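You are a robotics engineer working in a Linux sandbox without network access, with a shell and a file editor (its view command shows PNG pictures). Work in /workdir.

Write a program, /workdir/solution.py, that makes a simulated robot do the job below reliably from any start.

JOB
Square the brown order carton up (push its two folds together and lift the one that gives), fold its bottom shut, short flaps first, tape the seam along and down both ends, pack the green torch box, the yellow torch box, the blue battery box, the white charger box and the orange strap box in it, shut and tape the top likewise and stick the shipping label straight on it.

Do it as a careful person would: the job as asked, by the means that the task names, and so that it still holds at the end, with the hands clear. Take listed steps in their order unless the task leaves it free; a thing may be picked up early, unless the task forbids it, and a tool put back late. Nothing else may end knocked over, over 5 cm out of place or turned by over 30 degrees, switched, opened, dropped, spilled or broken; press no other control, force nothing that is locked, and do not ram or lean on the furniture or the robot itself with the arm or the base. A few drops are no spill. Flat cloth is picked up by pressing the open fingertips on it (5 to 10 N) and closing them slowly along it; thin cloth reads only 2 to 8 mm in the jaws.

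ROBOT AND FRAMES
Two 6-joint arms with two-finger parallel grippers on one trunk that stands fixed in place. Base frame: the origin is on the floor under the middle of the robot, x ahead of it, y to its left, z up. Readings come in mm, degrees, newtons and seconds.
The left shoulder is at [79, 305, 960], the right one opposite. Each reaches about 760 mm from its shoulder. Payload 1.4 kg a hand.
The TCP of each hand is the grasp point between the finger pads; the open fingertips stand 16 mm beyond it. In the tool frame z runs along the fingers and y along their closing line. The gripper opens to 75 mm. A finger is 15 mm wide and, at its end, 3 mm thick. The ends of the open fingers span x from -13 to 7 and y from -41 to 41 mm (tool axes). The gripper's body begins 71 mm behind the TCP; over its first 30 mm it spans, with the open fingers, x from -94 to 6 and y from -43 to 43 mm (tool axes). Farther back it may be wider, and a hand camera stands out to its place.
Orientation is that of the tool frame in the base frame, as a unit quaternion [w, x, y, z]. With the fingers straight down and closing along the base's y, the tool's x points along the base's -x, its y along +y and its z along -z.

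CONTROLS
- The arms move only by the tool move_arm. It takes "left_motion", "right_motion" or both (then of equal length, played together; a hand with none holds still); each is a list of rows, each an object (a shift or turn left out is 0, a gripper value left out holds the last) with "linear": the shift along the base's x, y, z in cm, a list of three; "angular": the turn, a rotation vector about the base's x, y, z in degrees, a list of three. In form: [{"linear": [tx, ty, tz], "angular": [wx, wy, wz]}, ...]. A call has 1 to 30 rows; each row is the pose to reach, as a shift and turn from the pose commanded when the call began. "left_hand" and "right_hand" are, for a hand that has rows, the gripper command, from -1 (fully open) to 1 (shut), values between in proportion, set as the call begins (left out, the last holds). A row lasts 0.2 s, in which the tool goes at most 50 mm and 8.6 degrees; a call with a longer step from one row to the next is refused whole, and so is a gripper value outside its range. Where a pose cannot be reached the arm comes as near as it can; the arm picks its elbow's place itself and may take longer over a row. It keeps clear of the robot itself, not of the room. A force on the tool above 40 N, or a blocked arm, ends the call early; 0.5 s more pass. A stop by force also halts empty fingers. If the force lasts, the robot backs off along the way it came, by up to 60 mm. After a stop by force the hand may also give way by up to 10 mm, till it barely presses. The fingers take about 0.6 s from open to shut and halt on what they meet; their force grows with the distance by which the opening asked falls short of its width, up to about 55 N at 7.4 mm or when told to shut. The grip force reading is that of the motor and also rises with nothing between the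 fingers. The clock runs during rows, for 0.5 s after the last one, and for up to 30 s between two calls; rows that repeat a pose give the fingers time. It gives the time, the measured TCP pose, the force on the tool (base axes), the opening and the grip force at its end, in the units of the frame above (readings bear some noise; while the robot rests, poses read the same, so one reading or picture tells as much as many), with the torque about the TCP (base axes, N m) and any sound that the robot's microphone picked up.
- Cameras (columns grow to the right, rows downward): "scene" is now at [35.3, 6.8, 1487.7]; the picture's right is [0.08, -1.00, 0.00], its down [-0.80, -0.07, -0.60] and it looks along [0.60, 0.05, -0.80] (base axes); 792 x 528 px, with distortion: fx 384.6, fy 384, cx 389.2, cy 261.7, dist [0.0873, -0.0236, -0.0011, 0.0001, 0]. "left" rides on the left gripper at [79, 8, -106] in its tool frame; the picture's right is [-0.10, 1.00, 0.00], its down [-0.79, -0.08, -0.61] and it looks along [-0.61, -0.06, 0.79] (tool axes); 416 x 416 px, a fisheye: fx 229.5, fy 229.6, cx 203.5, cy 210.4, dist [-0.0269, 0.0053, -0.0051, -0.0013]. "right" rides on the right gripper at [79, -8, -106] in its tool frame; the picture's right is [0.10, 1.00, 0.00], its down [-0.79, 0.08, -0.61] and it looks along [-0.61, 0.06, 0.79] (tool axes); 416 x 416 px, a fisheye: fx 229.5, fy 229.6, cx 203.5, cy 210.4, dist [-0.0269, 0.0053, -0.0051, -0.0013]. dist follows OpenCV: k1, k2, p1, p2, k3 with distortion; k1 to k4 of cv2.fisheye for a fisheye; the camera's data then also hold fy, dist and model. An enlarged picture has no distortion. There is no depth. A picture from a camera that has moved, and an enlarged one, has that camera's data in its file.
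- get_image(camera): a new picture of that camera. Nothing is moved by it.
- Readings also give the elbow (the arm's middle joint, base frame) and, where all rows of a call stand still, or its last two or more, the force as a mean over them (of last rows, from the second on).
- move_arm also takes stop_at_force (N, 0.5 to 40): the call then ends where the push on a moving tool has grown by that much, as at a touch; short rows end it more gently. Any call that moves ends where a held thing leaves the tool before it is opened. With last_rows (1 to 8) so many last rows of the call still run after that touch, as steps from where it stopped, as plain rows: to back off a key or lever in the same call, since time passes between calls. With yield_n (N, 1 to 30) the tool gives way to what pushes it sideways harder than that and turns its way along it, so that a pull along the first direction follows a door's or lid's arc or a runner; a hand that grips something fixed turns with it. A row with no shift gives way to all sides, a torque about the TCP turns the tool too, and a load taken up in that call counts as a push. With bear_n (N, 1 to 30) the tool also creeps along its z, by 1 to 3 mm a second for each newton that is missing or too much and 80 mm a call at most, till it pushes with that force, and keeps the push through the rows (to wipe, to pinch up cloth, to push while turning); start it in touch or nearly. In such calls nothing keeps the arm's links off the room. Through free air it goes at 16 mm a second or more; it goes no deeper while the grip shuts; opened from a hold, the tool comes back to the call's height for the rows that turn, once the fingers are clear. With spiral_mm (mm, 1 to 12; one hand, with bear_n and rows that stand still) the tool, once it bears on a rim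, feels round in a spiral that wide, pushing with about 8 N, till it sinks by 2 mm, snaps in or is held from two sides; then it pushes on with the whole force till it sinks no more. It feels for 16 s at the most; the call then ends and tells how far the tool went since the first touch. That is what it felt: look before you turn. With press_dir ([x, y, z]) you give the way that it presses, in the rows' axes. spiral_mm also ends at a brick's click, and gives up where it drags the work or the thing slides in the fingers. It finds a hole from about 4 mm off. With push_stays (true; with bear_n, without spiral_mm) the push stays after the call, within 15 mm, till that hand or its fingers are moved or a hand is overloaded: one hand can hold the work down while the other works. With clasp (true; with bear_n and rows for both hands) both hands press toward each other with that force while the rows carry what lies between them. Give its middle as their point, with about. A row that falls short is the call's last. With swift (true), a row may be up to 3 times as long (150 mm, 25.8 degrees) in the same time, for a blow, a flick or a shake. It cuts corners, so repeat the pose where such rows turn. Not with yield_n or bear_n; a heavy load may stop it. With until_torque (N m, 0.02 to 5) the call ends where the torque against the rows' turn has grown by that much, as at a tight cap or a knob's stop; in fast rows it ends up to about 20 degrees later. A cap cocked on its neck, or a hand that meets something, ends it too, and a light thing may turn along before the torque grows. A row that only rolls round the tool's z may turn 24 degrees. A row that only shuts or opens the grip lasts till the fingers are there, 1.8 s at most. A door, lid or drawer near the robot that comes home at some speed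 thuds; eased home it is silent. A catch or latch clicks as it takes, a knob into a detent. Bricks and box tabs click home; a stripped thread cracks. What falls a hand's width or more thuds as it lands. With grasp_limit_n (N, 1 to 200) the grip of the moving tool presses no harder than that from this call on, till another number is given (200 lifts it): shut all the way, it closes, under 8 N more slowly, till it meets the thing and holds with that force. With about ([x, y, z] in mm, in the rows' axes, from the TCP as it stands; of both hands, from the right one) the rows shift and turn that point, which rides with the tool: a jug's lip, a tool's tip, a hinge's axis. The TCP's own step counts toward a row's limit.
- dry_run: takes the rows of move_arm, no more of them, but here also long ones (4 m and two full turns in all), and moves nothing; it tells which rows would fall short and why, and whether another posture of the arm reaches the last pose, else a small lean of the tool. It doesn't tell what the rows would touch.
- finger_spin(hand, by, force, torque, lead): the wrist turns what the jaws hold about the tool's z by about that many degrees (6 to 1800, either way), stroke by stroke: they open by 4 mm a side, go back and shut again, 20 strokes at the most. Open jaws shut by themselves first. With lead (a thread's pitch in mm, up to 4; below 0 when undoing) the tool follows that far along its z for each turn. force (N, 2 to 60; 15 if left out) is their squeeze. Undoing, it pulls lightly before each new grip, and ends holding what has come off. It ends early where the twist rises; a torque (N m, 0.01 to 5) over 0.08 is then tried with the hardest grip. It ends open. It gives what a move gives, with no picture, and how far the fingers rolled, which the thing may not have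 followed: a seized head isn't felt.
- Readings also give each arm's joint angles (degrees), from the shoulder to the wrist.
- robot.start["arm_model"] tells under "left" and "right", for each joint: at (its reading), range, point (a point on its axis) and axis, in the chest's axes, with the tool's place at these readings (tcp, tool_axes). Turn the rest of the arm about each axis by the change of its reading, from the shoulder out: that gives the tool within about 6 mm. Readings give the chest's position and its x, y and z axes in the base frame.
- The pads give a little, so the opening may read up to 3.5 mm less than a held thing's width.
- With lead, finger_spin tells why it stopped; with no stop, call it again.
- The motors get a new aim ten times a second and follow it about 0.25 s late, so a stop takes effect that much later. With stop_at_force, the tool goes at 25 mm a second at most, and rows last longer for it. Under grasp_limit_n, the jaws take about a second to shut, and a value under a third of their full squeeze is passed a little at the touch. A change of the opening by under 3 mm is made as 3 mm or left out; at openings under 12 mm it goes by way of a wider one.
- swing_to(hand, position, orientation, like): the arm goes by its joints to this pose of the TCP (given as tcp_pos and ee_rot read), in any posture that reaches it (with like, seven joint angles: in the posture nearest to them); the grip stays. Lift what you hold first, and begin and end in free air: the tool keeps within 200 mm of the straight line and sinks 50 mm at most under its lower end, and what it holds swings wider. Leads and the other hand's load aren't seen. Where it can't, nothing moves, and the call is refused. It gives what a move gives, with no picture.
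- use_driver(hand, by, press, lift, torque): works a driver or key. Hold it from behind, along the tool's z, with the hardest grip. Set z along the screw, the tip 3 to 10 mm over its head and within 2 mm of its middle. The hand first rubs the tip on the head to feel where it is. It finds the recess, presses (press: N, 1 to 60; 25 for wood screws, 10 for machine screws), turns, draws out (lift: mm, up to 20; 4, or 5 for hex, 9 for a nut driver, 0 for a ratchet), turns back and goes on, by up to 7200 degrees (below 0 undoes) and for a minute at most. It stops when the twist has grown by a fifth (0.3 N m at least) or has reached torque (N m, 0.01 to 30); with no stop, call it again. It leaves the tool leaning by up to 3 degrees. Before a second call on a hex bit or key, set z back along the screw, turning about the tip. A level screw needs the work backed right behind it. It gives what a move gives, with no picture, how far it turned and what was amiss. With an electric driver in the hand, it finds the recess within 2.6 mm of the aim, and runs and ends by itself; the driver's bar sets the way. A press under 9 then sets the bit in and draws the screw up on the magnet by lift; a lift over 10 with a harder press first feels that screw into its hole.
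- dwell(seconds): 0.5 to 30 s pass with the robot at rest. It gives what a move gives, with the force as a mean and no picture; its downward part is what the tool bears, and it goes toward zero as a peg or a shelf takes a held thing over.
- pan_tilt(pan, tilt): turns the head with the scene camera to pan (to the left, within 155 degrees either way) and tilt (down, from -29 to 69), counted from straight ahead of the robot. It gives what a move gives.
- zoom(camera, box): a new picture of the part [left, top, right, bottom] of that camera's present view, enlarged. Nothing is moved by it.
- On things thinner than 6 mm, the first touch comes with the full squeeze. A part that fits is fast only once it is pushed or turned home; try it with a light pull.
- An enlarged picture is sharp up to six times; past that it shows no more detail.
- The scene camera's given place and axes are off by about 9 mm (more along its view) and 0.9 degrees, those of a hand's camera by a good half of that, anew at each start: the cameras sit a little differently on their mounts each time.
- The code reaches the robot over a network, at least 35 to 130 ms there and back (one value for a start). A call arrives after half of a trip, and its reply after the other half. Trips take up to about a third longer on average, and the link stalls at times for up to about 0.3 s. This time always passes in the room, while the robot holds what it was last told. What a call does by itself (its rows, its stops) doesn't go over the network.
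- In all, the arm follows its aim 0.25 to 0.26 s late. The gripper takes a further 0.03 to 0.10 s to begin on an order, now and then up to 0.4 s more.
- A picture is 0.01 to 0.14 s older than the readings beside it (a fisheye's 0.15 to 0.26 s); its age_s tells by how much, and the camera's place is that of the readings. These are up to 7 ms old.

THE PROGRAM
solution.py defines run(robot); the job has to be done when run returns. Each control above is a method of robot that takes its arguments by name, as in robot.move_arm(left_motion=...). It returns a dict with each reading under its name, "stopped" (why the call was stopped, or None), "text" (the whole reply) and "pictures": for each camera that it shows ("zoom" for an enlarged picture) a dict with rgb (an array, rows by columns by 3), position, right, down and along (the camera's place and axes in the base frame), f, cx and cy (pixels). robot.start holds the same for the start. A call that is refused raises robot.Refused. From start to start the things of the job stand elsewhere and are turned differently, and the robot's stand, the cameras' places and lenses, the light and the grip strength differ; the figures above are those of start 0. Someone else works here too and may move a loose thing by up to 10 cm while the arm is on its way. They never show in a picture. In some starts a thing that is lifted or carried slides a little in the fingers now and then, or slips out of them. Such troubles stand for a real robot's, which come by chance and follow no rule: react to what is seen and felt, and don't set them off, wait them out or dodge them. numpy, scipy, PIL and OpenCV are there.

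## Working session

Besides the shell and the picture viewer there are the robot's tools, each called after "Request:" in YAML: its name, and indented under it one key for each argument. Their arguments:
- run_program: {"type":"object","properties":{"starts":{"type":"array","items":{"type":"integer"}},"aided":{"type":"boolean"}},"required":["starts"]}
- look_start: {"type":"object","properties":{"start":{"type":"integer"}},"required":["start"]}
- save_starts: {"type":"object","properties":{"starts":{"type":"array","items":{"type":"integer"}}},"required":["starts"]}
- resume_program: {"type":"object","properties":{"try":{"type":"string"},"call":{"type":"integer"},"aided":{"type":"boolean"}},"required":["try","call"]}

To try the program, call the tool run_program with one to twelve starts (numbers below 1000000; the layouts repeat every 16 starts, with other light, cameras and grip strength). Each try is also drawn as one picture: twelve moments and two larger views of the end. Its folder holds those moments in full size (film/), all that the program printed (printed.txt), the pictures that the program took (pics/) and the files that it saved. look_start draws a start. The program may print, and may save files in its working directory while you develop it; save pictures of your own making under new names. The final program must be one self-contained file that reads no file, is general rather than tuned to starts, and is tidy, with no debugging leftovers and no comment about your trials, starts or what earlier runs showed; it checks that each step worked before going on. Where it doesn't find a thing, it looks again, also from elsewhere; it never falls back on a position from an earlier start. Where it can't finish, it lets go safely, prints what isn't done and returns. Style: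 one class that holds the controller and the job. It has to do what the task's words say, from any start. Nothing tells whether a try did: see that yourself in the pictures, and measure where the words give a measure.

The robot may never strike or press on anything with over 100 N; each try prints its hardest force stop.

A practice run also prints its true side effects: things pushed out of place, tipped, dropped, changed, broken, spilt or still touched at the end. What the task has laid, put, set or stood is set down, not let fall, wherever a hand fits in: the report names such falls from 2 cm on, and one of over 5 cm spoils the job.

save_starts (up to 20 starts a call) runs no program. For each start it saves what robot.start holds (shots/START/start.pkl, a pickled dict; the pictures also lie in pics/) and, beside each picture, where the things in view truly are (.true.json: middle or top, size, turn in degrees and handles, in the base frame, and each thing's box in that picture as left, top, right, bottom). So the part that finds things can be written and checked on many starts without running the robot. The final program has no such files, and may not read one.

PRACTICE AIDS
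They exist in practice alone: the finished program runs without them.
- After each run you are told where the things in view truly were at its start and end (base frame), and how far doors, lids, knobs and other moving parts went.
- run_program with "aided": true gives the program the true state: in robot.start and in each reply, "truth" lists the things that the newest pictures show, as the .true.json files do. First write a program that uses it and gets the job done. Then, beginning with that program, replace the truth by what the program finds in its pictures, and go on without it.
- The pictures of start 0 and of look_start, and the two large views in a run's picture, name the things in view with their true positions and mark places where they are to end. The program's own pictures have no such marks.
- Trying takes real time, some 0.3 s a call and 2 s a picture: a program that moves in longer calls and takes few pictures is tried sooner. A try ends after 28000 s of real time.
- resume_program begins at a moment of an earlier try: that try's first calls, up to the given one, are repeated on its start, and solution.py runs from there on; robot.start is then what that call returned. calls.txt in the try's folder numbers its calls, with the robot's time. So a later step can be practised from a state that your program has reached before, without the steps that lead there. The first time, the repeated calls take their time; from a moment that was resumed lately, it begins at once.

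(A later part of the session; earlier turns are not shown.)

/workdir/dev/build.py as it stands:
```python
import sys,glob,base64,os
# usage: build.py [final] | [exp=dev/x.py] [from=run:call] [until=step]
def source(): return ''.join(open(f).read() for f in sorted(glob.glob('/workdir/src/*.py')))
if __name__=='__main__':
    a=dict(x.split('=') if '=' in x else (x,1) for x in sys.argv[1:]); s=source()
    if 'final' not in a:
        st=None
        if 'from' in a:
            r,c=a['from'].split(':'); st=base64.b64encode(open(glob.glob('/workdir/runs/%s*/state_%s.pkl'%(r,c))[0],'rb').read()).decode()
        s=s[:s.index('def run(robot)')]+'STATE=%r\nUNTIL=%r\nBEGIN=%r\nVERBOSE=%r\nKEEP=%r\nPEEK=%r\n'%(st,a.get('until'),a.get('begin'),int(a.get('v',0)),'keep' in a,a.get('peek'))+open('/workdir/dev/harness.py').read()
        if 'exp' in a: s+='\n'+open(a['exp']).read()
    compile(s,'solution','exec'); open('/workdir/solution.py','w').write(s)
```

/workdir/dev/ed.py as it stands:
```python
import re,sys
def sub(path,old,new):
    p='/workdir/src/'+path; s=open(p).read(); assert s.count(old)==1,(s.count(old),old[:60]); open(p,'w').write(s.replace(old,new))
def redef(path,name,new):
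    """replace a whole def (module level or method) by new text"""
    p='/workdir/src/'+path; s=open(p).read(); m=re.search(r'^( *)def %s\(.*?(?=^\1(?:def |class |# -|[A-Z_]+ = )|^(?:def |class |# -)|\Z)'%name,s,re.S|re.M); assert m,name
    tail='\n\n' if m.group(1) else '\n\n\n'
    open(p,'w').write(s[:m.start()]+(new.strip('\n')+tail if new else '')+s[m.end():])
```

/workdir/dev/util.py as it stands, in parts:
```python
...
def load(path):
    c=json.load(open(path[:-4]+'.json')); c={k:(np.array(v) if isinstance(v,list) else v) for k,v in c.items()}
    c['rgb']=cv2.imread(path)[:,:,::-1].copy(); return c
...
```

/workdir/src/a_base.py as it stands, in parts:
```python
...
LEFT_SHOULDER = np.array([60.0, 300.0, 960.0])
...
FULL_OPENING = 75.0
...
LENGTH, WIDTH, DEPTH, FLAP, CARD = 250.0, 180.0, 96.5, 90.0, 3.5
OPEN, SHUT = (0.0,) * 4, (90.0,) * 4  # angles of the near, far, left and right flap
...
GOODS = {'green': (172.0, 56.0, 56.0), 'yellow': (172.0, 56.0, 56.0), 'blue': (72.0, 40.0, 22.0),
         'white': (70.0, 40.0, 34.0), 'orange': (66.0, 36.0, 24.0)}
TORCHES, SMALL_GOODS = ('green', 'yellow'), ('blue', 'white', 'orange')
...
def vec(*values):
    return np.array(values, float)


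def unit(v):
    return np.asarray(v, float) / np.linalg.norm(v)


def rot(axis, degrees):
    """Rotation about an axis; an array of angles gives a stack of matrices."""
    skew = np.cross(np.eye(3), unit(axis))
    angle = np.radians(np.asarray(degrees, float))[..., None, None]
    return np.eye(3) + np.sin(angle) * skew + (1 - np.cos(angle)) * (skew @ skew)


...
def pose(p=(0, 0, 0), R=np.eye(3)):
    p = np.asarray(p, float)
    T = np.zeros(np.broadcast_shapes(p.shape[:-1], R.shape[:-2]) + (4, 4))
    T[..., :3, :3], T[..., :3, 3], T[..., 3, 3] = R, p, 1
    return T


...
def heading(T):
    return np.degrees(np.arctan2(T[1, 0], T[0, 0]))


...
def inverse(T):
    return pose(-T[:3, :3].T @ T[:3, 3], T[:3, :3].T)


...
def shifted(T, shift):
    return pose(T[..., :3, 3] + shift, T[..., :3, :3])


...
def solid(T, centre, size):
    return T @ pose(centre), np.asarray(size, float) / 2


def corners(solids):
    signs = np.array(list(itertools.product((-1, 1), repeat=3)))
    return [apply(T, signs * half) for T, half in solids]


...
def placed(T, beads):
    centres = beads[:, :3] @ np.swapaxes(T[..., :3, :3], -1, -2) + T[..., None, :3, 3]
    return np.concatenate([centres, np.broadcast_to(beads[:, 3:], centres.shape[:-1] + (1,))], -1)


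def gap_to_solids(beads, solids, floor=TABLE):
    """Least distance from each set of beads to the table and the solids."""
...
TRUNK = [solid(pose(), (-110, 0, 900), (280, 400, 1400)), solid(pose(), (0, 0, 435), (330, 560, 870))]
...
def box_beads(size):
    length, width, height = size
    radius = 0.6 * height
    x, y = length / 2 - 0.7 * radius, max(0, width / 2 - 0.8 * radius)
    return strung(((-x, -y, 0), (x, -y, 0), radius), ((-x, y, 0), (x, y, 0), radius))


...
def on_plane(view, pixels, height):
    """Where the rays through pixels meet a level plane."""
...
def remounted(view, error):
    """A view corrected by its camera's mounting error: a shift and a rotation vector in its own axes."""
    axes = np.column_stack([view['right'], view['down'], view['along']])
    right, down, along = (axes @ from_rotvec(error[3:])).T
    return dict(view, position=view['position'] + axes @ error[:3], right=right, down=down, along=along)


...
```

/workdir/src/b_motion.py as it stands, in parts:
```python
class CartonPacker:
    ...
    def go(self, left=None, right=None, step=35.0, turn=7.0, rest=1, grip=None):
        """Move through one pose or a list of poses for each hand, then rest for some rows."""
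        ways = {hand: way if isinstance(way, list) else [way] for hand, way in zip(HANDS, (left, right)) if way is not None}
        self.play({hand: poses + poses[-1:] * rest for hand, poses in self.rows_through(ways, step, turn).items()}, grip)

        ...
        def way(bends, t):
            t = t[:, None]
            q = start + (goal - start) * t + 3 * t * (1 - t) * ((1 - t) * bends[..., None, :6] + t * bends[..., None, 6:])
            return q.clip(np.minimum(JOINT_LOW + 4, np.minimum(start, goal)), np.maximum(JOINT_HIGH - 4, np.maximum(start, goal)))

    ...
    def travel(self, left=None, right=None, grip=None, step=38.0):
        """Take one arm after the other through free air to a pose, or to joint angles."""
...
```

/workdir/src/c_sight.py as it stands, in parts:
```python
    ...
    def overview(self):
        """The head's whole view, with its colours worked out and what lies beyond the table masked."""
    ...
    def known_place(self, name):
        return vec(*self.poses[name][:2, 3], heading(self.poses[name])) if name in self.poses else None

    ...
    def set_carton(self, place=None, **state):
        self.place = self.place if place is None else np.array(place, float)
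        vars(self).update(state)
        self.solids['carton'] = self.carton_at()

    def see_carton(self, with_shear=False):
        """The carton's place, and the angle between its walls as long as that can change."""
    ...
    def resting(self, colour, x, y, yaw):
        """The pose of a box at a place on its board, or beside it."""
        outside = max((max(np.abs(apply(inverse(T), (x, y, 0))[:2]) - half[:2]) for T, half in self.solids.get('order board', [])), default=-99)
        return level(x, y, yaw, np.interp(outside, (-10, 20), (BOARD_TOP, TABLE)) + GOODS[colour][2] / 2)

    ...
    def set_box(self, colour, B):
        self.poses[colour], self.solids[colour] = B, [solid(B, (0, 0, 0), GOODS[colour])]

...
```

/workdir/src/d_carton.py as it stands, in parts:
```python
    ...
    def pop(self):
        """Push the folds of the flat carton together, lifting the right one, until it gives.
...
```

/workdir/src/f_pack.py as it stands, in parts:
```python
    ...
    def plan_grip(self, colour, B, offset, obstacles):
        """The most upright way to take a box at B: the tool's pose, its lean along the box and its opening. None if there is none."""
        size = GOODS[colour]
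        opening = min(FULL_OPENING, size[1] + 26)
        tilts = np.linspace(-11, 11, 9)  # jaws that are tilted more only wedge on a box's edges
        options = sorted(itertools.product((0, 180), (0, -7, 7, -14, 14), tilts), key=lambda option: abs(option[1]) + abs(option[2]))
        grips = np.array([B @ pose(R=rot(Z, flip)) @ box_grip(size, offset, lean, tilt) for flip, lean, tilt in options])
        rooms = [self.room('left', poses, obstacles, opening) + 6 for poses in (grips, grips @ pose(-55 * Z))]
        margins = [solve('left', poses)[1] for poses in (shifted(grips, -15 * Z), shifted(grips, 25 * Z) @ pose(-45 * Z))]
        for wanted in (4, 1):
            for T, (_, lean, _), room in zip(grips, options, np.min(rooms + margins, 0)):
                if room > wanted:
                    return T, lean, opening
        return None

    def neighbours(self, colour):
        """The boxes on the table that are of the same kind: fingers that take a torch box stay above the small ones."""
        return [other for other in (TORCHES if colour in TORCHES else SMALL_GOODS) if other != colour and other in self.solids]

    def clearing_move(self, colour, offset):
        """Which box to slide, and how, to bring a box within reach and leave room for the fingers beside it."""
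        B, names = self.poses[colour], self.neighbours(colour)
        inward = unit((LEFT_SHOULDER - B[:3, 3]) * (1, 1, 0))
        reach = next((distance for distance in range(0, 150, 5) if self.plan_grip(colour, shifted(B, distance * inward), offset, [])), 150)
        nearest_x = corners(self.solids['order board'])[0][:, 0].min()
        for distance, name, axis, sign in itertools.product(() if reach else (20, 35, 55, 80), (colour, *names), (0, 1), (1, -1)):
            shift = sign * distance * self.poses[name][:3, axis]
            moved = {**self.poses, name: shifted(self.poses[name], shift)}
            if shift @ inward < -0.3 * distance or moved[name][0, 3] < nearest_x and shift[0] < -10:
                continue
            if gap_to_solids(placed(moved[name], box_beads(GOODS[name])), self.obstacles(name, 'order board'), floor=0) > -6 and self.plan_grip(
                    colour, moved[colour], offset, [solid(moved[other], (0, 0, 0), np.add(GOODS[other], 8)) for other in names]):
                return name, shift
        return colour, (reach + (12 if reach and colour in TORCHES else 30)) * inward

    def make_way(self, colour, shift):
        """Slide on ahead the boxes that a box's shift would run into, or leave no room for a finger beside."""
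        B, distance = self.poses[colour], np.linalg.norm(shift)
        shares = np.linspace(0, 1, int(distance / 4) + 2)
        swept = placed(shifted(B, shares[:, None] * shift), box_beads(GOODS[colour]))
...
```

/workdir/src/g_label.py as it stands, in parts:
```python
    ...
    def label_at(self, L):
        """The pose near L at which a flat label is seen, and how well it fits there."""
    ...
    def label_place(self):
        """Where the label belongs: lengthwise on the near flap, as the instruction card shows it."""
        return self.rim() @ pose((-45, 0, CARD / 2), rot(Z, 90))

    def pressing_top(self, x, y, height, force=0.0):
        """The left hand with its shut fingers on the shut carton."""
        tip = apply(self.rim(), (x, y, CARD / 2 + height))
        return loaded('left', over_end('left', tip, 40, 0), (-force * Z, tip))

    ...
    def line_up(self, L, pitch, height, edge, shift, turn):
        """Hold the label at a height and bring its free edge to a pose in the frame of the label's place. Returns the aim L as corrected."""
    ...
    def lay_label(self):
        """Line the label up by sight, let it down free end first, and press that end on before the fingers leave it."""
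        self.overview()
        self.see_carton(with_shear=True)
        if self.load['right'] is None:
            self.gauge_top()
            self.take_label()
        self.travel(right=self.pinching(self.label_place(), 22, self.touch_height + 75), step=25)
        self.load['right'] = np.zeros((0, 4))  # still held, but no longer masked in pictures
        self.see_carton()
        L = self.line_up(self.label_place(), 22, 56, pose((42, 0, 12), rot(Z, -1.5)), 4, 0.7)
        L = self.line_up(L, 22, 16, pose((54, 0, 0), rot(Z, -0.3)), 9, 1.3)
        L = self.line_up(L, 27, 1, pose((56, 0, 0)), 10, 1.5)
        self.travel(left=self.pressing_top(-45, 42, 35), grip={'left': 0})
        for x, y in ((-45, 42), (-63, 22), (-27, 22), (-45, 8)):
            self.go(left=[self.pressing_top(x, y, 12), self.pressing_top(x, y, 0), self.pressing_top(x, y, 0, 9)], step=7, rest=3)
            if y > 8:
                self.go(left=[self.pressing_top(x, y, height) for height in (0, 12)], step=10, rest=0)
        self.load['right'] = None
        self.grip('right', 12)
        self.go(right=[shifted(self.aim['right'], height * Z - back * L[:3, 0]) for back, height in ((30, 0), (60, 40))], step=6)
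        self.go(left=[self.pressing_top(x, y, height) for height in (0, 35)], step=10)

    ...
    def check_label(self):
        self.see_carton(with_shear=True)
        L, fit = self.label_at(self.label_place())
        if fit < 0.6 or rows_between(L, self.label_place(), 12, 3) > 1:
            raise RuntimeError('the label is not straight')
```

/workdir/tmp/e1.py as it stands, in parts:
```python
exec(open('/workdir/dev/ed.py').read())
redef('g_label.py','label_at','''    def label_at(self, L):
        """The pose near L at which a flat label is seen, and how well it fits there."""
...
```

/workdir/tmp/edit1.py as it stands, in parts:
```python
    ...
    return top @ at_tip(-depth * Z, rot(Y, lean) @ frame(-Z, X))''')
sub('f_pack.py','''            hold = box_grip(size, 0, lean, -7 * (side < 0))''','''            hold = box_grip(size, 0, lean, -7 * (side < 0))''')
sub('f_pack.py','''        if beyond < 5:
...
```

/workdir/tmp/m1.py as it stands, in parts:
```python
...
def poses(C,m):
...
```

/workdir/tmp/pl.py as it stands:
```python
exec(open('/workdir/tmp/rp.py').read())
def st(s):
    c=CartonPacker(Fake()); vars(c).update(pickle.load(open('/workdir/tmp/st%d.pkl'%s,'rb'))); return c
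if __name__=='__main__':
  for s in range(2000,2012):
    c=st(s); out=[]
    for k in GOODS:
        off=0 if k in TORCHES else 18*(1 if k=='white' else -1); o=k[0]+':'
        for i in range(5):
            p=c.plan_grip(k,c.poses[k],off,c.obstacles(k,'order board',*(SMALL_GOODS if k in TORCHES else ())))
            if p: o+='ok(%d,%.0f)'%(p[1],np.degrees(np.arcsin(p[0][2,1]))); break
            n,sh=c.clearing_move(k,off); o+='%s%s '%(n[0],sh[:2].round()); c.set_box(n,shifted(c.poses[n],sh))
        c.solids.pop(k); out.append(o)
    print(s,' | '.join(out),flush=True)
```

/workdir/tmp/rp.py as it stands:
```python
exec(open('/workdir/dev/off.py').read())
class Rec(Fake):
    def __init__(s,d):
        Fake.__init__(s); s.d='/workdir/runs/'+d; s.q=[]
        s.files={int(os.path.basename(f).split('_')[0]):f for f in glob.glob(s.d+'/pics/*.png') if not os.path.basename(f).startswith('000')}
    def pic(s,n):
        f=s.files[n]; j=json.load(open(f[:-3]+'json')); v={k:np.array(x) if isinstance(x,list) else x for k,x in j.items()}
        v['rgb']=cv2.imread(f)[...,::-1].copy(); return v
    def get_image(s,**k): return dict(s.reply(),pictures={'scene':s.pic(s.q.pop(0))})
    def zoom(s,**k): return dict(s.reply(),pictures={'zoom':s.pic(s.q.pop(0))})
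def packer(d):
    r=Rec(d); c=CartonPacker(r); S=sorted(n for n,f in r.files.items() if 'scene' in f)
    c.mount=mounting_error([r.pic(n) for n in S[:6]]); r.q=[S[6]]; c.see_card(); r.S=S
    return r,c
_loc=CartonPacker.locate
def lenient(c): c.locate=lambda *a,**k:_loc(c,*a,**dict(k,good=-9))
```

```bash
cd /workdir; cat > tmp/e2.py <<'E'
exec(open('/workdir/dev/ed.py').read())
sub('f_pack.py',"""        opening = min(FULL_OPENING, size[1] + 26)
        tilts""","""        opening = min(FULL_OPENING, size[1] + 26)
        if colour in SMALL_GOODS:  # the fingers first feel their way down to what the box lies on
            obstacles = [(shifted(T, (size[2] - 11) / 2 * Z), half + (size[2] - 11) / 2 * np.abs(T[2, :3])) for T, half in obstacles]
        tilts""")
redef('f_pack.py','clearing_move','''    def clearing_move(self, colour, offset):
        """Which box to slide, and how, to bring a box within reach and leave room for the fingers beside it.

        A slide into free space is preferred to one for which other boxes have to make way.
        """
        B, names = self.poses[colour], self.neighbours(colour)
        inward = unit((LEFT_SHOULDER - B[:3, 3]) * (1, 1, 0))
        reach = next((distance for distance in range(0, 150, 5) if self.plan_grip(colour, shifted(B, distance * inward), offset, [])), 150)
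        nearest_x = corners(self.solids['order board'])[0][:, 0].min()
        for giving_way, distance, name, axis, sign in itertools.product(() if reach else ((), GOODS), (20, 35, 55, 80), (colour, *names), (0, 1), (1, -1)):
            shift = sign * distance * self.poses[name][:3, axis]
            moved = {**self.poses, name: shifted(self.poses[name], shift)}
            if shift @ inward < -0.3 * distance or moved[name][0, 3] < nearest_x - 40 * bool(giving_way) and shift[0] < -10:
                continue
            gap = gap_to_solids(placed(moved[name], box_beads(GOODS[name])), self.obstacles(name, 'order board', *giving_way), floor=0)
            beside = [solid(moved[other], (0, 0, 0), np.add(GOODS[other], 8)) for other in names]
            if gap > -6 and self.plan_grip(colour, moved[colour], offset, beside):
                return name, shift
        return colour, (reach + (12 if reach and colour in TORCHES else 30)) * inward
''')
E
python3 tmp/e2.py; python3 tmp/pl.py; cat > tmp/pl2.py <<'E'
exec(open('/workdir/tmp/pl.py').read().split("if __name__")[0])
def play(c,order):
    def slide(n,sh):
        c.make_way(n,sh); print('   slide',n,sh[:2].round()); c.set_box(n,shifted(c.poses[n],sh*(1+6/np.linalg.norm(sh))))
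    c.slide_box=slide
    for k in order:
        off=0 if k in TORCHES else 18*(1 if k=='white' else -1)
        for i in range(6):
            p=c.plan_grip(k,c.poses[k],off,c.obstacles(k,'order board',*(SMALL_GOODS if k in TORCHES else ())))
            if p: print(k,'ok',c.known_place(k)); break
            t=time.time(); m=c.clearing_move(k,off); print('  %.1fs'%(time.time()-t)); slide(*m)
        c.solids.pop(k)
c=st(2008)
for k,p in dict(green=(578.4,514.5,-97.2),yellow=(520.6,502.6,-97),white=(467,467,-95)).items(): c.set_box(k,c.resting(k,*p))
play(c,GOODS); print()
c=st(2008)
for k,p in dict(green=(540.6,507.3,-101.5),yellow=(480.7,493.7,-101.4),white=(424.3,458.7,-99.7),blue=(438.4,569.8,-106),orange=(385,515,-100)).items(): c.set_box(k,c.resting(k,*p))
play(c,GOODS); print()
c=st(2000)
for k in ('green','yellow','blue'): c.solids.pop(k)
for k,p in dict(white=(448.7,361.7,-74),orange=(414.5,344.1,-75)).items(): c.set_box(k,c.resting(k,*p))
play(c,('white','orange'))
E
python3 tmp/pl2.py
```

```text
2000 g:g[-65. -17.] g[-20.  -4.] ok(0,6) | y:ok(0,-6) | b:ok(0,0) | w:ok(0,0) | o:ok(0,0)
2001 g:ok(0,0) | y:ok(0,-6) | b:b[-67. -19.] ok(0,-8) | w:w[-68. -32.] ok(0,-6) | o:o[-131.  -50.] ok(0,8)
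2002 g:ok(0,0) | y:ok(0,0) | b:ok(0,3) | w:ok(0,8) | o:o[-46. -19.] ok(0,8)
2003 g:ok(-14,11) | y:ok(0,-6) | b:ok(0,0) | w:ok(0,0) | o:ok(0,0)
2004 g:g[-139.  -29.] g[-32. -14.] ok(0,-6) | y:y[-51.  -9.] ok(0,-11) | b:ok(0,-6) | w:ok(0,-8) | o:ok(0,0)
2005 g:ok(0,8) | y:ok(0,0) | b:ok(0,0) | w:ok(0,0) | o:ok(0,0)
2006 g:ok(0,0) | y:ok(0,0) | b:ok(0,0) | w:ok(0,0) | o:ok(0,0)
2007 g:ok(0,0) | y:y[-22.  -5.] ok(0,11) | b:b[-114.  -14.] ok(0,8) | w:w[-115.  -33.] ok(0,8) | o:o[-177.  -34.] ok(0,8)
2008 g:g[-30. -10.] y[-35.   3.] ok(-7,11) | y:ok(0,-6) | b:ok(0,0) | w:ok(0,0) | o:ok(0,0)
2009 g:ok(7,0) | y:ok(0,0) | b:ok(0,0) | w:ok(0,0) | o:ok(0,0)
2010 g:ok(0,0) | y:ok(7,-3) | b:ok(0,-11) | w:w[-68. -33.] ok(14,-6) | o:o[-62. -20.] ok(7,-11)
2011 g:g[-36. -22.] ok(14,8) | y:y[-16.  -7.] ok(14,6) | b:ok(0,3) | w:w[-87. -22.] ok(14,0) | o:ok(14,0)
  0.1s
   slide blue [-17.   2.]
   slide orange [-7.  1.]
   slide white [-17.   2.]
   slide yellow [-20.   2.]
green ok [578.4 514.5 -97.2]
yellow ok [494.79 505.77 -97.  ]
blue ok [459.03 572.13 -95.07]
white ok [444.5  469.76 -95.  ]
orange ok [393.87 524.35 -95.22]

  0.1s
   slide orange [-13.   3.]
   slide blue [-16.   3.]
   slide white [-16.   3.]
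   slide yellow [-20.   4.]
green ok [ 540.6  507.3 -101.5]
yellow ok [ 455.21  498.84 -101.4 ]
blue ok [ 416.18  574.28 -106.  ]
white ok [402.08 463.18 -99.7 ]
orange ok [ 366.05  518.82 -100.  ]

  0.0s
   slide white [-6. 19.]
white ok [441.53 386.69 -74.  ]
orange ok [414.5 344.1 -75. ]
```

```bash
cd /workdir; cat > tmp/e3.py <<'E'
exec(open('/workdir/dev/ed.py').read())
sub('g_label.py',"""        L = self.line_up(L, 22, 16, pose((54, 0, 0), rot(Z, -0.3)), 9, 1.3)
        L = self.line_up(L, 27, 1, pose((56, 0, 0)), 10, 1.5)
        self.travel(left=self.pressing_top(-45, 42, 35), grip={'left': 0})
        for x, y in ((-45, 42), (-63, 22), (-27, 22), (-45, 8)):
            self.go(left=[self.pressing_top(x, y, 12), self.pressing_top(x, y, 0), self.pressing_top(x, y, 0, 9)], step=7, rest=3)
            if y > 8:
                self.go(left=[self.pressing_top(x, y, height) for height in (0, 12)], step=10, rest=0)
""","""        L = self.line_up(L, 22, 16, pose((55, 0, 0), rot(Z, -0.3)), 8, 1.3)
        L = self.line_up(L, 27, 1, pose((56, 0, 0)), 9, 1.5)
        spots = [functools.partial(self.pressing_top, x, y) for x, y in ((-43, 42), (-60, 26), (-26, 26), (-43, 12))]
        self.travel(left=spots[0](35), grip={'left': 0})
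        for last, spot in zip(spots[:1] + spots, spots):
            self.go(left=[last(14), spot(14), spot(0), spot(0, 9)], step=7, rest=3)
""")
sub('g_label.py',"self.go(left=[self.pressing_top(x, y, height) for height in (0, 35)], step=10)","self.go(left=[spots[-1](0), spots[-1](35)], step=10)")
sub('g_label.py',"pose((-45, 0, CARD / 2), rot(Z, 90))","pose((-43, 0, CARD / 2), rot(Z, 90))")
E
python3 tmp/e3.py; cat > tmp/lab3.py <<'E'
exec(open('/workdir/tmp/rp.py').read())
r,c=packer('170_start2004'); lenient(c); r.q=[589]; c.overview(); c.lying=False; c.upper=c.lower=SHUT; c.shear=90; c.packed=list(GOODS)
v=remounted(r.pic(615),c.mount); p=on_plane(v,vec(v['cx'],v['cy']),840); c.set_carton(vec(p[0]+45,p[1],0)); r.q=[590]*3; c.see_carton()
fe=c.free_edge
def g(E):
    o=fe(E); e=inverse(E)@o; print(r.q[:1],e[:3,3],heading(e)); return o
c.free_edge=g
c.load['right']=np.zeros((0,4)); c.solids['trunk']=TRUNK
r.q=[589,590,612,614,615,617,618,620,621,623,624,626,627,626,627,626,627,626,627,626,627,626,627]
c.lay_label(); r.q=[671,672]; c.check_label(); print('done')
r.q=[612]; c.see_carton=lambda:0; L=c.label_place(); print(c.label_at(L)[1])
E
python3 tmp/lab3.py; python3 dev/build.py final; python3 tmp/lint.py; python3 -c "import solution"
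```

```text
[617] [1.94 7.   0.  ] -2.3983241092277265
[620] [10.35  8.75  0.  ] 2.1820160840547174
[623] [10.75  9.25  0.  ] 2.652001062854431
[626] [12.65  7.25  0.  ] 1.1536589461977358
[626] [2.04 1.75 0.  ] -1.0249872556730157
[626] [1.08 1.75 0.  ] -1.1196574293550092
done
0.6680141902140007
unused def __init__
2342 lines; longest 155
```

```bash
cd /workdir; cp solution.py bak/final_171.py; cp -r src bak/src_171
```

```text
(no output)
```

Request:
run_program:
  starts: [2012,2013,2014,2015,2016,2017,2018,2019,2020,2021,2026,2024]

```text
start 2012: the program ran to its end; ended at 1197 s after 584 calls; force stops 0; side effects: none; picture: runs/171_start2012/film.png
truly, at the start (base frame, mm): brown order carton middle [413.0, 77.0, 742.0], turned -101.0 degrees; green torch box middle [554.0, 423.0, 776.0], turned -79.0 degrees; brown order carton inside top [372.0, 85.0, 833.0], turned -101.0 degrees; yellow torch box middle [466.0, 405.0, 776.0], turned -79.0 degrees; blue battery box middle [377.0, 440.0, 759.0], turned -79.0 degrees; white charger box middle [398.0, 338.0, 765.0], turned -79.0 degrees; orange strap box middle [319.0, 375.0, 760.0], turned -79.0 degrees; shipping label middle [529.0, -464.0, 823.0], turned -92.0 degrees; brown order carton back bottom flap middle [286.0, -82.0, 752.0], turned to 0.0 degrees (shut 90.0, open 0.0); brown order carton right bottom flap middle [284.0, -117.0, 745.0], turned to -0.0 degrees (shut 90.0, open 0.0); brown order carton back wall middle [378.0, -100.0, 752.0], turned to 178.0 degrees (shut 90.0, open 0.0); brown order carton front bottom flap middle [321.0, 95.0, 742.0], turned to 0.0 degrees (shut 90.0, open 0.0); brown order carton left bottom flap middle [331.0, 128.0,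 749.0], turned to 0.0 degrees (shut 90.0, open 0.0); brown order carton left wall middle [420.0, 111.0, 749.0], turned to 2.0 degrees (shut 90.0, open 0.0); brown order carton back top flap middle [471.0, -118.0, 752.0], turned to 0.0 degrees (shut 90.0, open 0.0); brown order carton front top flap middle [505.0, 59.0, 742.0], turned to 0.0 degrees (shut 90.0, open 0.0)
truly, at the end (base frame, mm): brown order carton middle [542.0, 4.0, 790.0], turned -84.0 degrees; green torch box middle [512.0, 2.0, 775.0], turned -84.0 degrees; brown order carton inside top [451.0, -6.0, 748.0], turned -84.0 degrees; yellow torch box middle [389.0, -7.0, 775.0], turned 96.0 degrees; blue battery box middle [457.0, -48.0, 758.0], turned 100.0 degrees; white charger box middle [450.0, 38.0, 764.0], turned 95.0 degrees; orange strap box middle [453.0, -53.0, 781.0], turned 97.0 degrees; shipping label middle [409.0, -10.0, 840.0], turned 6.0 degrees
truly, parts that move: brown order carton back bottom flap turns from 90 (shut) to 0 (open) degrees: 0 at the start, -15.3 to 90.3 on the way, 90 at the end; brown order carton right bottom flap turns from 90 (shut) to 0 (open) degrees: -0 at the start, -0.1 to 108.4 on the way, 89.7 at the end; brown order carton back wall turns from 90 (shut) to 0 (open) degrees: 178 at the start, 45 to 178 on the way, 89 at the end; brown order carton front bottom flap turns from 90 (shut) to 0 (open) degrees: 0 at the start, -12.1 to 90.3 on the way, 90 at the end; brown order carton left bottom flap turns from 90 (shut) to 0 (open) degrees: 0 at the start, 0 to 104.5 on the way, 89.7 at the end; brown order carton left wall turns from 90 (shut) to 0 (open) degrees: 2 at the start, 2 to 135 on the way, 91 at the end; brown order carton back top flap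 turns from 90 (shut) to 0 (open) degrees: 0 at the start, -12.4 to 90.3 on the way, 90.3 at the end; brown order carton front top flap turns from 90 (shut) to 0 (open) degrees: 0 at the start, -14 to 90.3 on the way, 89.8 at the end
The carton is packed, taped and labelled.

start 2013: the program ran to its end; ended at 894 s after 483 calls; force stops 1, the hardest at 43 N; side effects: none; picture: runs/171_start2013/film.png
truly, at the start (base frame, mm): green torch box middle [682.0, 429.0, 776.0], turned -109.0 degrees; brown order carton inside top [452.0, 130.0, 833.0], turned -95.0 degrees; yellow torch box middle [597.0, 459.0, 776.0], turned -109.0 degrees; blue battery box middle [539.0, 534.0, 759.0], turned -109.0 degrees; white charger box middle [505.0, 436.0, 765.0], turned -109.0 degrees; orange strap box middle [456.0, 508.0, 760.0], turned -109.0 degrees; shipping label middle [628.0, -420.0, 823.0], turned -91.0 degrees; brown order carton back bottom flap middle [386.0, -45.0, 752.0], turned to 0.0 degrees (shut 90.0, open 0.0); brown order carton right bottom flap middle [387.0, -80.0, 745.0], turned to -0.0 degrees (shut 90.0, open 0.0); brown order carton front bottom flap middle [401.0, 134.0, 742.0], turned to 0.0 degrees (shut 90.0, open 0.0); brown order carton back wall middle [480.0, -52.0, 752.0], turned to 178.0 degrees (shut 90.0, open 0.0); brown order carton left bottom flap middle [407.0, 169.0, 749.0], turned to 0.0 degrees (shut 90.0, open 0.0); brown order carton left wall middle [497.0, 162.0, 749.0], turned to 2.0 degrees (shut 90.0, open 0.0); brown order carton back top flap middle [573.0, -60.0, 752.0], turned to 0.0 degrees (shut 90.0, open 0.0); brown order carton front top flap middle [588.0, 119.0, 742.0],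 turned to 0.0 degrees (shut 90.0, open 0.0); brown order carton left top flap middle [587.0, 155.0, 749.0], turned to 0.0 degrees (shut 90.0, open 0.0)
truly, at the end (base frame, mm): brown order carton middle [467.0, 58.0, 790.0], turned -83.0 degrees; green torch box middle [435.0, 70.0, 775.0], turned -82.0 degrees; brown order carton inside top [376.0, 46.0, 748.0], turned -83.0 degrees; yellow torch box middle [521.0, -16.0, 768.0], turned -97.0 degrees; blue battery box middle [539.0, 534.0, 759.0], turned -109.0 degrees; white charger box middle [497.0, 437.0, 765.0], turned -104.0 degrees; orange strap box middle [456.0, 508.0, 760.0], turned -109.0 degrees; shipping label middle [628.0, -420.0, 823.0], turned -91.0 degrees
truly, parts that move: brown order carton back bottom flap turns from 90 (shut) to 0 (open) degrees: 0 at the start, -15.1 to 90.3 on the way, 89.7 at the end; brown order carton right bottom flap turns from 90 (shut) to 0 (open) degrees: -0 at the start, -0 to 117.9 on the way, 89.7 at the end; brown order carton front bottom flap turns from 90 (shut) to 0 (open) degrees: 0 at the start, -9.9 to 90.3 on the way, 90 at the end; brown order carton back wall turns from 90 (shut) to 0 (open) degrees: 178 at the start, 46.9 to 178 on the way, 88.1 at the end; brown order carton left bottom flap turns from 90 (shut) to 0 (open) degrees: 0 at the start, 0 to 100.3 on the way, 89.7 at the end; brown order carton left wall turns from 90 (shut) to 0 (open) degrees: 2 at the start, 2 to 133.1 on the way, 91.9 at the end; brown order carton back top flap turns from 90 (shut) to 0 (open) degrees: 0 at the start, 0 to 9.1 on the way, 1 at the end; brown order carton front top flap turns from 90 (shut) to 0 (open) degrees: 0 at the start, -1.8 to 2.6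 on the way, 1.5 at the end
Trouble in trying to pack the yellow box: stopped in row 26 (left hand): the held thing left the tool; the commanded pose is now the measured one
Trouble in trying to pack the yellow box: stopped in row 6 (left hand): the force on the tool passed its limit at 43 N (the readings are from after the stop); the commanded pose is now the measured one
Trouble in trying to pack the yellow box: the yellow box is not to be seen
Trouble in trying to pack the yellow box: the yellow box is not to be seen
Not done: pack the yellow box; pack the blue box; pack the white box; pack the orange box; fold the top shut; tape the top; put the tape gun back; lay the label on the carton; rub the label down; have the label straight

start 2014: the program ran to its end; ended at 1199 s after 588 calls; force stops 0; side effects: none; picture: runs/171_start2014/film.png
truly, at the start (base frame, mm): brown order carton middle [380.0, 103.0, 742.0], turned -89.0 degrees; green torch box middle [580.0, 354.0, 776.0], turned -90.0 degrees; brown order carton inside top [337.0, 103.0, 834.0], turned -89.0 degrees; yellow torch box middle [490.0, 355.0, 776.0], turned -90.0 degrees; blue battery box middle [410.0, 408.0, 759.0], turned -90.0 degrees; white charger box middle [409.0, 304.0, 765.0], turned -90.0 degrees; orange strap box middle [340.0, 356.0, 760.0], turned -90.0 degrees; shipping label middle [549.0, -468.0, 823.0], turned -81.0 degrees; brown order carton back bottom flap middle [287.0, -77.0, 752.0], turned to 0.1 degrees (shut 90.0, open 0.0); brown order carton back wall middle [381.0, -76.0, 752.0], turned to 178.0 degrees (shut 90.0, open 0.0); brown order carton front bottom flap middle [286.0, 103.0, 742.0], turned to -0.0 degrees (shut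 90.0, open 0.0); brown order carton left bottom flap middle [289.0, 138.0, 749.0], turned to 0.1 degrees (shut 90.0, open 0.0); brown order carton left wall middle [379.0, 138.0, 749.0], turned to 2.0 degrees (shut 90.0, open 0.0); brown order carton back top flap middle [475.0, -76.0, 752.0], turned to 0.1 degrees (shut 90.0, open 0.0); brown order carton front top flap middle [473.0, 104.0, 742.0], turned to -0.0 degrees (shut 90.0, open 0.0); brown order carton left top flap middle [469.0, 139.0, 749.0], turned to 0.1 degrees (shut 90.0, open 0.0)
truly, at the end (base frame, mm): brown order carton middle [538.0, 5.0, 790.0], turned -86.0 degrees; green torch box middle [508.0, 1.0, 775.0], turned -86.0 degrees; brown order carton inside top [447.0, -2.0, 748.0], turned -86.0 degrees; yellow torch box middle [384.0, -4.0, 775.0], turned 94.0 degrees; blue battery box middle [451.0, -52.0, 758.0], turned 94.0 degrees; white charger box middle [444.0, 37.0, 764.0], turned 94.0 degrees; orange strap box middle [448.0, -54.0, 781.0], turned 94.0 degrees; shipping label middle [404.0, -4.0, 840.0], turned 3.0 degrees
truly, parts that move: brown order carton back bottom flap turns from 90 (shut) to 0 (open) degrees: 0.1 at the start, -15.3 to 90.3 on the way, 90 at the end; brown order carton back wall turns from 90 (shut) to 0 (open) degrees: 178 at the start, 45 to 178 on the way, 89.9 at the end; brown order carton front bottom flap turns from 90 (shut) to 0 (open) degrees: -0 at the start, -12.7 to 90.3 on the way, 90 at the end; brown order carton left bottom flap turns from 90 (shut) to 0 (open) degrees: 0.1 at the start, 0.1 to 103.1 on the way, 89.7 at the end; brown order carton left wall turns from 90 (shut) to 0 (open) degrees: 2 at the start, 2 to 135 on the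 way, 90.1 at the end; brown order carton back top flap turns from 90 (shut) to 0 (open) degrees: 0.1 at the start, -12.6 to 90.3 on the way, 90.2 at the end; brown order carton front top flap turns from 90 (shut) to 0 (open) degrees: -0 at the start, -14.3 to 90.3 on the way, 90.1 at the end; brown order carton left top flap turns from 90 (shut) to 0 (open) degrees: 0.1 at the start, 0.1 to 99.6 on the way, 89.9 at the end
The carton is packed, taped and labelled.

start 2015: the program ran to its end; ended at 553 s after 299 calls; force stops 1, the hardest at 40 N; side effects: none; picture: runs/171_start2015/film.png
truly, at the start (base frame, mm): green torch box middle [603.0, 442.0, 776.0], turned -92.0 degrees; brown order carton inside top [295.0, 182.0, 833.0], turned -98.0 degrees; yellow torch box middle [513.0, 445.0, 776.0], turned -92.0 degrees; blue battery box middle [435.0, 500.0, 759.0], turned -92.0 degrees; white charger box middle [431.0, 396.0, 765.0], turned -92.0 degrees; orange strap box middle [363.0, 450.0, 760.0], turned -92.0 degrees; shipping label middle [493.0, -369.0, 823.0], turned -87.0 degrees; brown order carton back bottom flap middle [219.0, 11.0, 752.0], turned to 0.0 degrees (shut 90.0, open 0.0); brown order carton back wall middle [312.0, -2.0, 752.0], turned to 178.0 degrees (shut 90.0, open 0.0); brown order carton back top flap middle [405.0, -15.0, 752.0], turned to 0.0 degrees (shut 90.0, open 0.0); brown order carton front bottom flap middle [243.0, 189.0, 742.0], turned to 0.0 degrees (shut 90.0, open 0.0); brown order carton left bottom flap middle [252.0, 224.0, 749.0], turned to 0.0 degrees (shut 90.0, open 0.0); brown order carton left wall middle [341.0, 211.0, 749.0], turned to 2.0 degrees (shut 90.0,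 open 0.0); brown order carton front top flap middle [429.0, 164.0, 742.0], turned to 0.0 degrees (shut 90.0, open 0.0); order board middle [483.0, 446.0, 744.0], turned -92.0 degrees; brown order carton left top flap middle [430.0, 199.0, 749.0], turned to 0.0 degrees (shut 90.0, open 0.0)
truly, at the end (base frame, mm): brown order carton middle [353.0, 27.0, 879.0], turned -93.0 degrees; green torch box middle [603.0, 442.0, 776.0], turned -92.0 degrees; brown order carton inside top [445.0, 22.0, 921.0], turned -93.0 degrees; yellow torch box middle [513.0, 445.0, 776.0], turned -92.0 degrees; blue battery box middle [435.0, 500.0, 759.0], turned -92.0 degrees; white charger box middle [431.0, 396.0, 765.0], turned -92.0 degrees; orange strap box middle [363.0, 450.0, 760.0], turned -92.0 degrees; shipping label middle [493.0, -369.0, 823.0], turned -87.0 degrees; red tape gun middle [361.0, -366.0, 777.0], turned -89.0 degrees
truly, parts that move: brown order carton back bottom flap turns from 90 (shut) to 0 (open) degrees: 0 at the start, -14.8 to 8.1 on the way, -1.3 at the end; brown order carton back wall turns from 90 (shut) to 0 (open) degrees: 178 at the start, 45.7 to 178 on the way, 92.4 at the end; brown order carton back top flap turns from 90 (shut) to 0 (open) degrees: 0 at the start, 0 to 2.5 on the way, 1.2 at the end; brown order carton front bottom flap turns from 90 (shut) to 0 (open) degrees: 0 at the start, -13.3 to 9.7 on the way, -1.3 at the end; brown order carton left bottom flap turns from 90 (shut) to 0 (open) degrees: 0 at the start, -8.7 to 45.5 on the way, 24.5 at the end; brown order carton left wall turns from 90 (shut) to 0 (open) degrees: 2 at the start, 2 to 134.3 on the way, 87.6 at the end; brown order carton front top flap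 turns from 90 (shut) to 0 (open) degrees: 0 at the start, 0 to 1.3 on the way, 0.7 at the end; brown order carton left top flap turns from 90 (shut) to 0 (open) degrees: 0 at the start, 0 to 0 on the way, 0 at the end
Trouble in trying to square the carton up: stopped in row 21 (right hand): the force on the tool passed its limit at 40 N (the readings are from after the stop); the commanded pose is now the measured one
Trouble in trying to fold the bottom shut: the short flaps do not go down
Trouble in trying to fold the bottom shut: the short flaps do not go down
Trouble in trying to fold the bottom shut: the short flaps do not go down
Trouble in trying to fold the bottom shut: the short flaps do not go down
Not done: fold the bottom shut; tape the bottom; turn it upright; pack the green box; pack the yellow box; pack the blue box; pack the white box; pack the orange box; fold the top shut; tape the top; put the tape gun back; lay the label on the carton; rub the label down; have the label straight

start 2016: the program ran to its end; ended at 1271 s after 659 calls; force stops 0; side effects: none; picture: runs/171_start2016/film.png
truly, at the start (base frame, mm): green torch box middle [663.0, 458.0, 776.0], turned -79.0 degrees; brown order carton inside top [474.0, 136.0, 833.0], turned -100.0 degrees; yellow torch box middle [574.0, 441.0, 776.0], turned -79.0 degrees; blue battery box middle [486.0, 476.0, 759.0], turned -79.0 degrees; white charger box middle [506.0, 374.0, 765.0], turned -79.0 degrees; orange strap box middle [427.0, 412.0, 760.0], turned -79.0 degrees; shipping label middle [631.0, -421.0, 823.0], turned -92.0 degrees; brown order carton back bottom flap middle [393.0, -33.0, 752.0], turned to 0.0 degrees (shut 90.0, open 0.0); brown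 order carton right bottom flap middle [391.0, -68.0, 745.0], turned to -0.0 degrees (shut 90.0, open 0.0); brown order carton back wall middle [485.0, -49.0, 752.0], turned to 178.0 degrees (shut 90.0, open 0.0); brown order carton front bottom flap middle [423.0, 144.0, 742.0], turned to 0.0 degrees (shut 90.0, open 0.0); brown order carton left bottom flap middle [433.0, 178.0, 749.0], turned to 0.0 degrees (shut 90.0, open 0.0); brown order carton left wall middle [522.0, 163.0, 749.0], turned to 2.0 degrees (shut 90.0, open 0.0); brown order carton back top flap middle [578.0, -65.0, 752.0], turned to 0.0 degrees (shut 90.0, open 0.0); brown order carton front top flap middle [608.0, 113.0, 742.0], turned to 0.0 degrees (shut 90.0, open 0.0); brown order carton left top flap middle [610.0, 148.0, 749.0], turned to 0.0 degrees (shut 90.0, open 0.0)
truly, at the end (base frame, mm): brown order carton middle [543.0, 6.0, 790.0], turned -87.0 degrees; green torch box middle [514.0, -2.0, 775.0], turned 93.0 degrees; brown order carton inside top [452.0, 1.0, 748.0], turned -87.0 degrees; yellow torch box middle [390.0, -6.0, 775.0], turned 93.0 degrees; blue battery box middle [446.0, -42.0, 758.0], turned 83.0 degrees; white charger box middle [450.0, 45.0, 764.0], turned 93.0 degrees; orange strap box middle [449.0, -49.0, 781.0], turned 94.0 degrees; shipping label middle [410.0, 3.0, 840.0], turned 3.0 degrees
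truly, parts that move: brown order carton back bottom flap turns from 90 (shut) to 0 (open) degrees: 0 at the start, -14.5 to 90.3 on the way, 90 at the end; brown order carton right bottom flap turns from 90 (shut) to 0 (open) degrees: -0 at the start, -0 to 106.8 on the way, 89.7 at the end; brown order carton back wall turns from 90 (shut) to 0 (open) degrees: 178 at the start, 45 to 178 on the way, 88.9 at the end; brown order carton front bottom flap turns from 90 (shut) to 0 (open) degrees: 0 at the start, -11.9 to 90.3 on the way, 90 at the end; brown order carton left bottom flap turns from 90 (shut) to 0 (open) degrees: 0 at the start, 0 to 102.5 on the way, 89.7 at the end; brown order carton left wall turns from 90 (shut) to 0 (open) degrees: 2 at the start, 2 to 135 on the way, 91.1 at the end; brown order carton back top flap turns from 90 (shut) to 0 (open) degrees: 0 at the start, -12.3 to 90.3 on the way, 90.3 at the end; brown order carton front top flap turns from 90 (shut) to 0 (open) degrees: 0 at the start, -14.4 to 90.3 on the way, 89.8 at the end
The carton is packed, taped and labelled.

start 2017: the program ran to its end; ended at 1279 s after 639 calls; force stops 0; side effects: none; picture: runs/171_start2017/film.png
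truly, at the start (base frame, mm): green torch box middle [487.0, 437.0, 776.0], turned 117.0 degrees; brown order carton inside top [349.0, 174.0, 833.0], turned -83.0 degrees; yellow torch box middle [568.0, 477.0, 776.0], turned 117.0 degrees; blue battery box middle [662.0, 467.0, 759.0], turned 117.0 degrees; white charger box middle [616.0, 560.0, 765.0], turned 117.0 degrees; orange strap box middle [702.0, 544.0, 760.0], turned 117.0 degrees; shipping label middle [542.0, -360.0, 823.0], turned -85.0 degrees; brown order carton back bottom flap middle [321.0, -12.0, 752.0], turned to 0.0 degrees (shut 90.0, open 0.0); brown order carton back wall middle [414.0, 1.0, 752.0], turned to 178.0 degrees (shut 90.0, open 0.0); brown order carton front bottom flap middle [298.0, 167.0, 742.0], turned to 0.0 degrees (shut 90.0, open 0.0); brown order carton left bottom flap middle [297.0, 202.0, 749.0], turned to 0.0 degrees (shut 90.0, open 0.0); brown order carton left wall middle [387.0, 214.0, 749.0], turned to 2.0 degrees (shut 90.0, open 0.0); brown order carton back top flap middle [507.0, 13.0, 752.0], turned to 0.0 degrees (shut 90.0, open 0.0); red tape gun middle [462.0, -212.0, 777.0], turned 5.0 degrees; brown order carton front top flap middle [484.0, 191.0, 742.0], turned to 0.0 degrees (shut 90.0, open 0.0); brown order carton left top flap middle [476.0, 225.0, 749.0], turned to 0.0 degrees (shut 90.0, open 0.0)
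truly, at the end (base frame, mm): brown order carton middle [529.0, 8.0, 790.0], turned -85.0 degrees; green torch box middle [501.0, -11.0, 775.0], turned 95.0 degrees; brown order carton inside top [438.0, -1.0, 748.0], turned -85.0 degrees; yellow torch box middle [379.0, -23.0, 775.0], turned 95.0 degrees; blue battery box middle [445.0, -52.0, 758.0], turned -82.0 degrees; white charger box middle [440.0, 23.0, 763.0], turned 96.0 degrees; orange strap box middle [446.0, -52.0, 781.0], turned -80.0 degrees; shipping label middle [401.0, -6.0, 840.0], turned 3.0 degrees
truly, parts that move: brown order carton back bottom flap turns from 90 (shut) to 0 (open) degrees: 0 at the start, -15.3 to 90.3 on the way, 90 at the end; brown order carton back wall turns from 90 (shut) to 0 (open) degrees: 178 at the start, 45 to 178 on the way, 89.6 at the end; brown order carton front bottom flap turns from 90 (shut) to 0 (open) degrees: 0 at the start, -12.4 to 90.3 on the way, 90 at the end; brown order carton left bottom flap turns from 90 (shut) to 0 (open) degrees: 0 at the start, 0 to 105.3 on the way, 89.7 at the end; brown order carton left wall turns from 90 (shut) to 0 (open) degrees: 2 at the start, 2 to 135 on the way, 90.4 at the end; brown order carton back top flap turns from 90 (shut) to 0 (open) degrees: 0 at the start, -12.6 to 90.3 on the way, 90.3 at the end; brown order carton front top flap turns from 90 (shut) to 0 (open) degrees: 0 at the start, -13.3 to 90.3 on the way, 89.9 at the end; brown order carton left top flap turns from 90 (shut) to 0 (open) degrees: 0 at the start, 0 to 99.7 on the way, 90 at the end
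Trouble in trying to pack the yellow box: stopped in row 7 (left hand): the held thing left the tool; the commanded pose is now the measured one
The carton is packed, taped and labelled.

start 2018: the program ran to its end; ended at 1198 s after 599 calls; force stops 0; side effects: none; picture: runs/171_start2018/film.png
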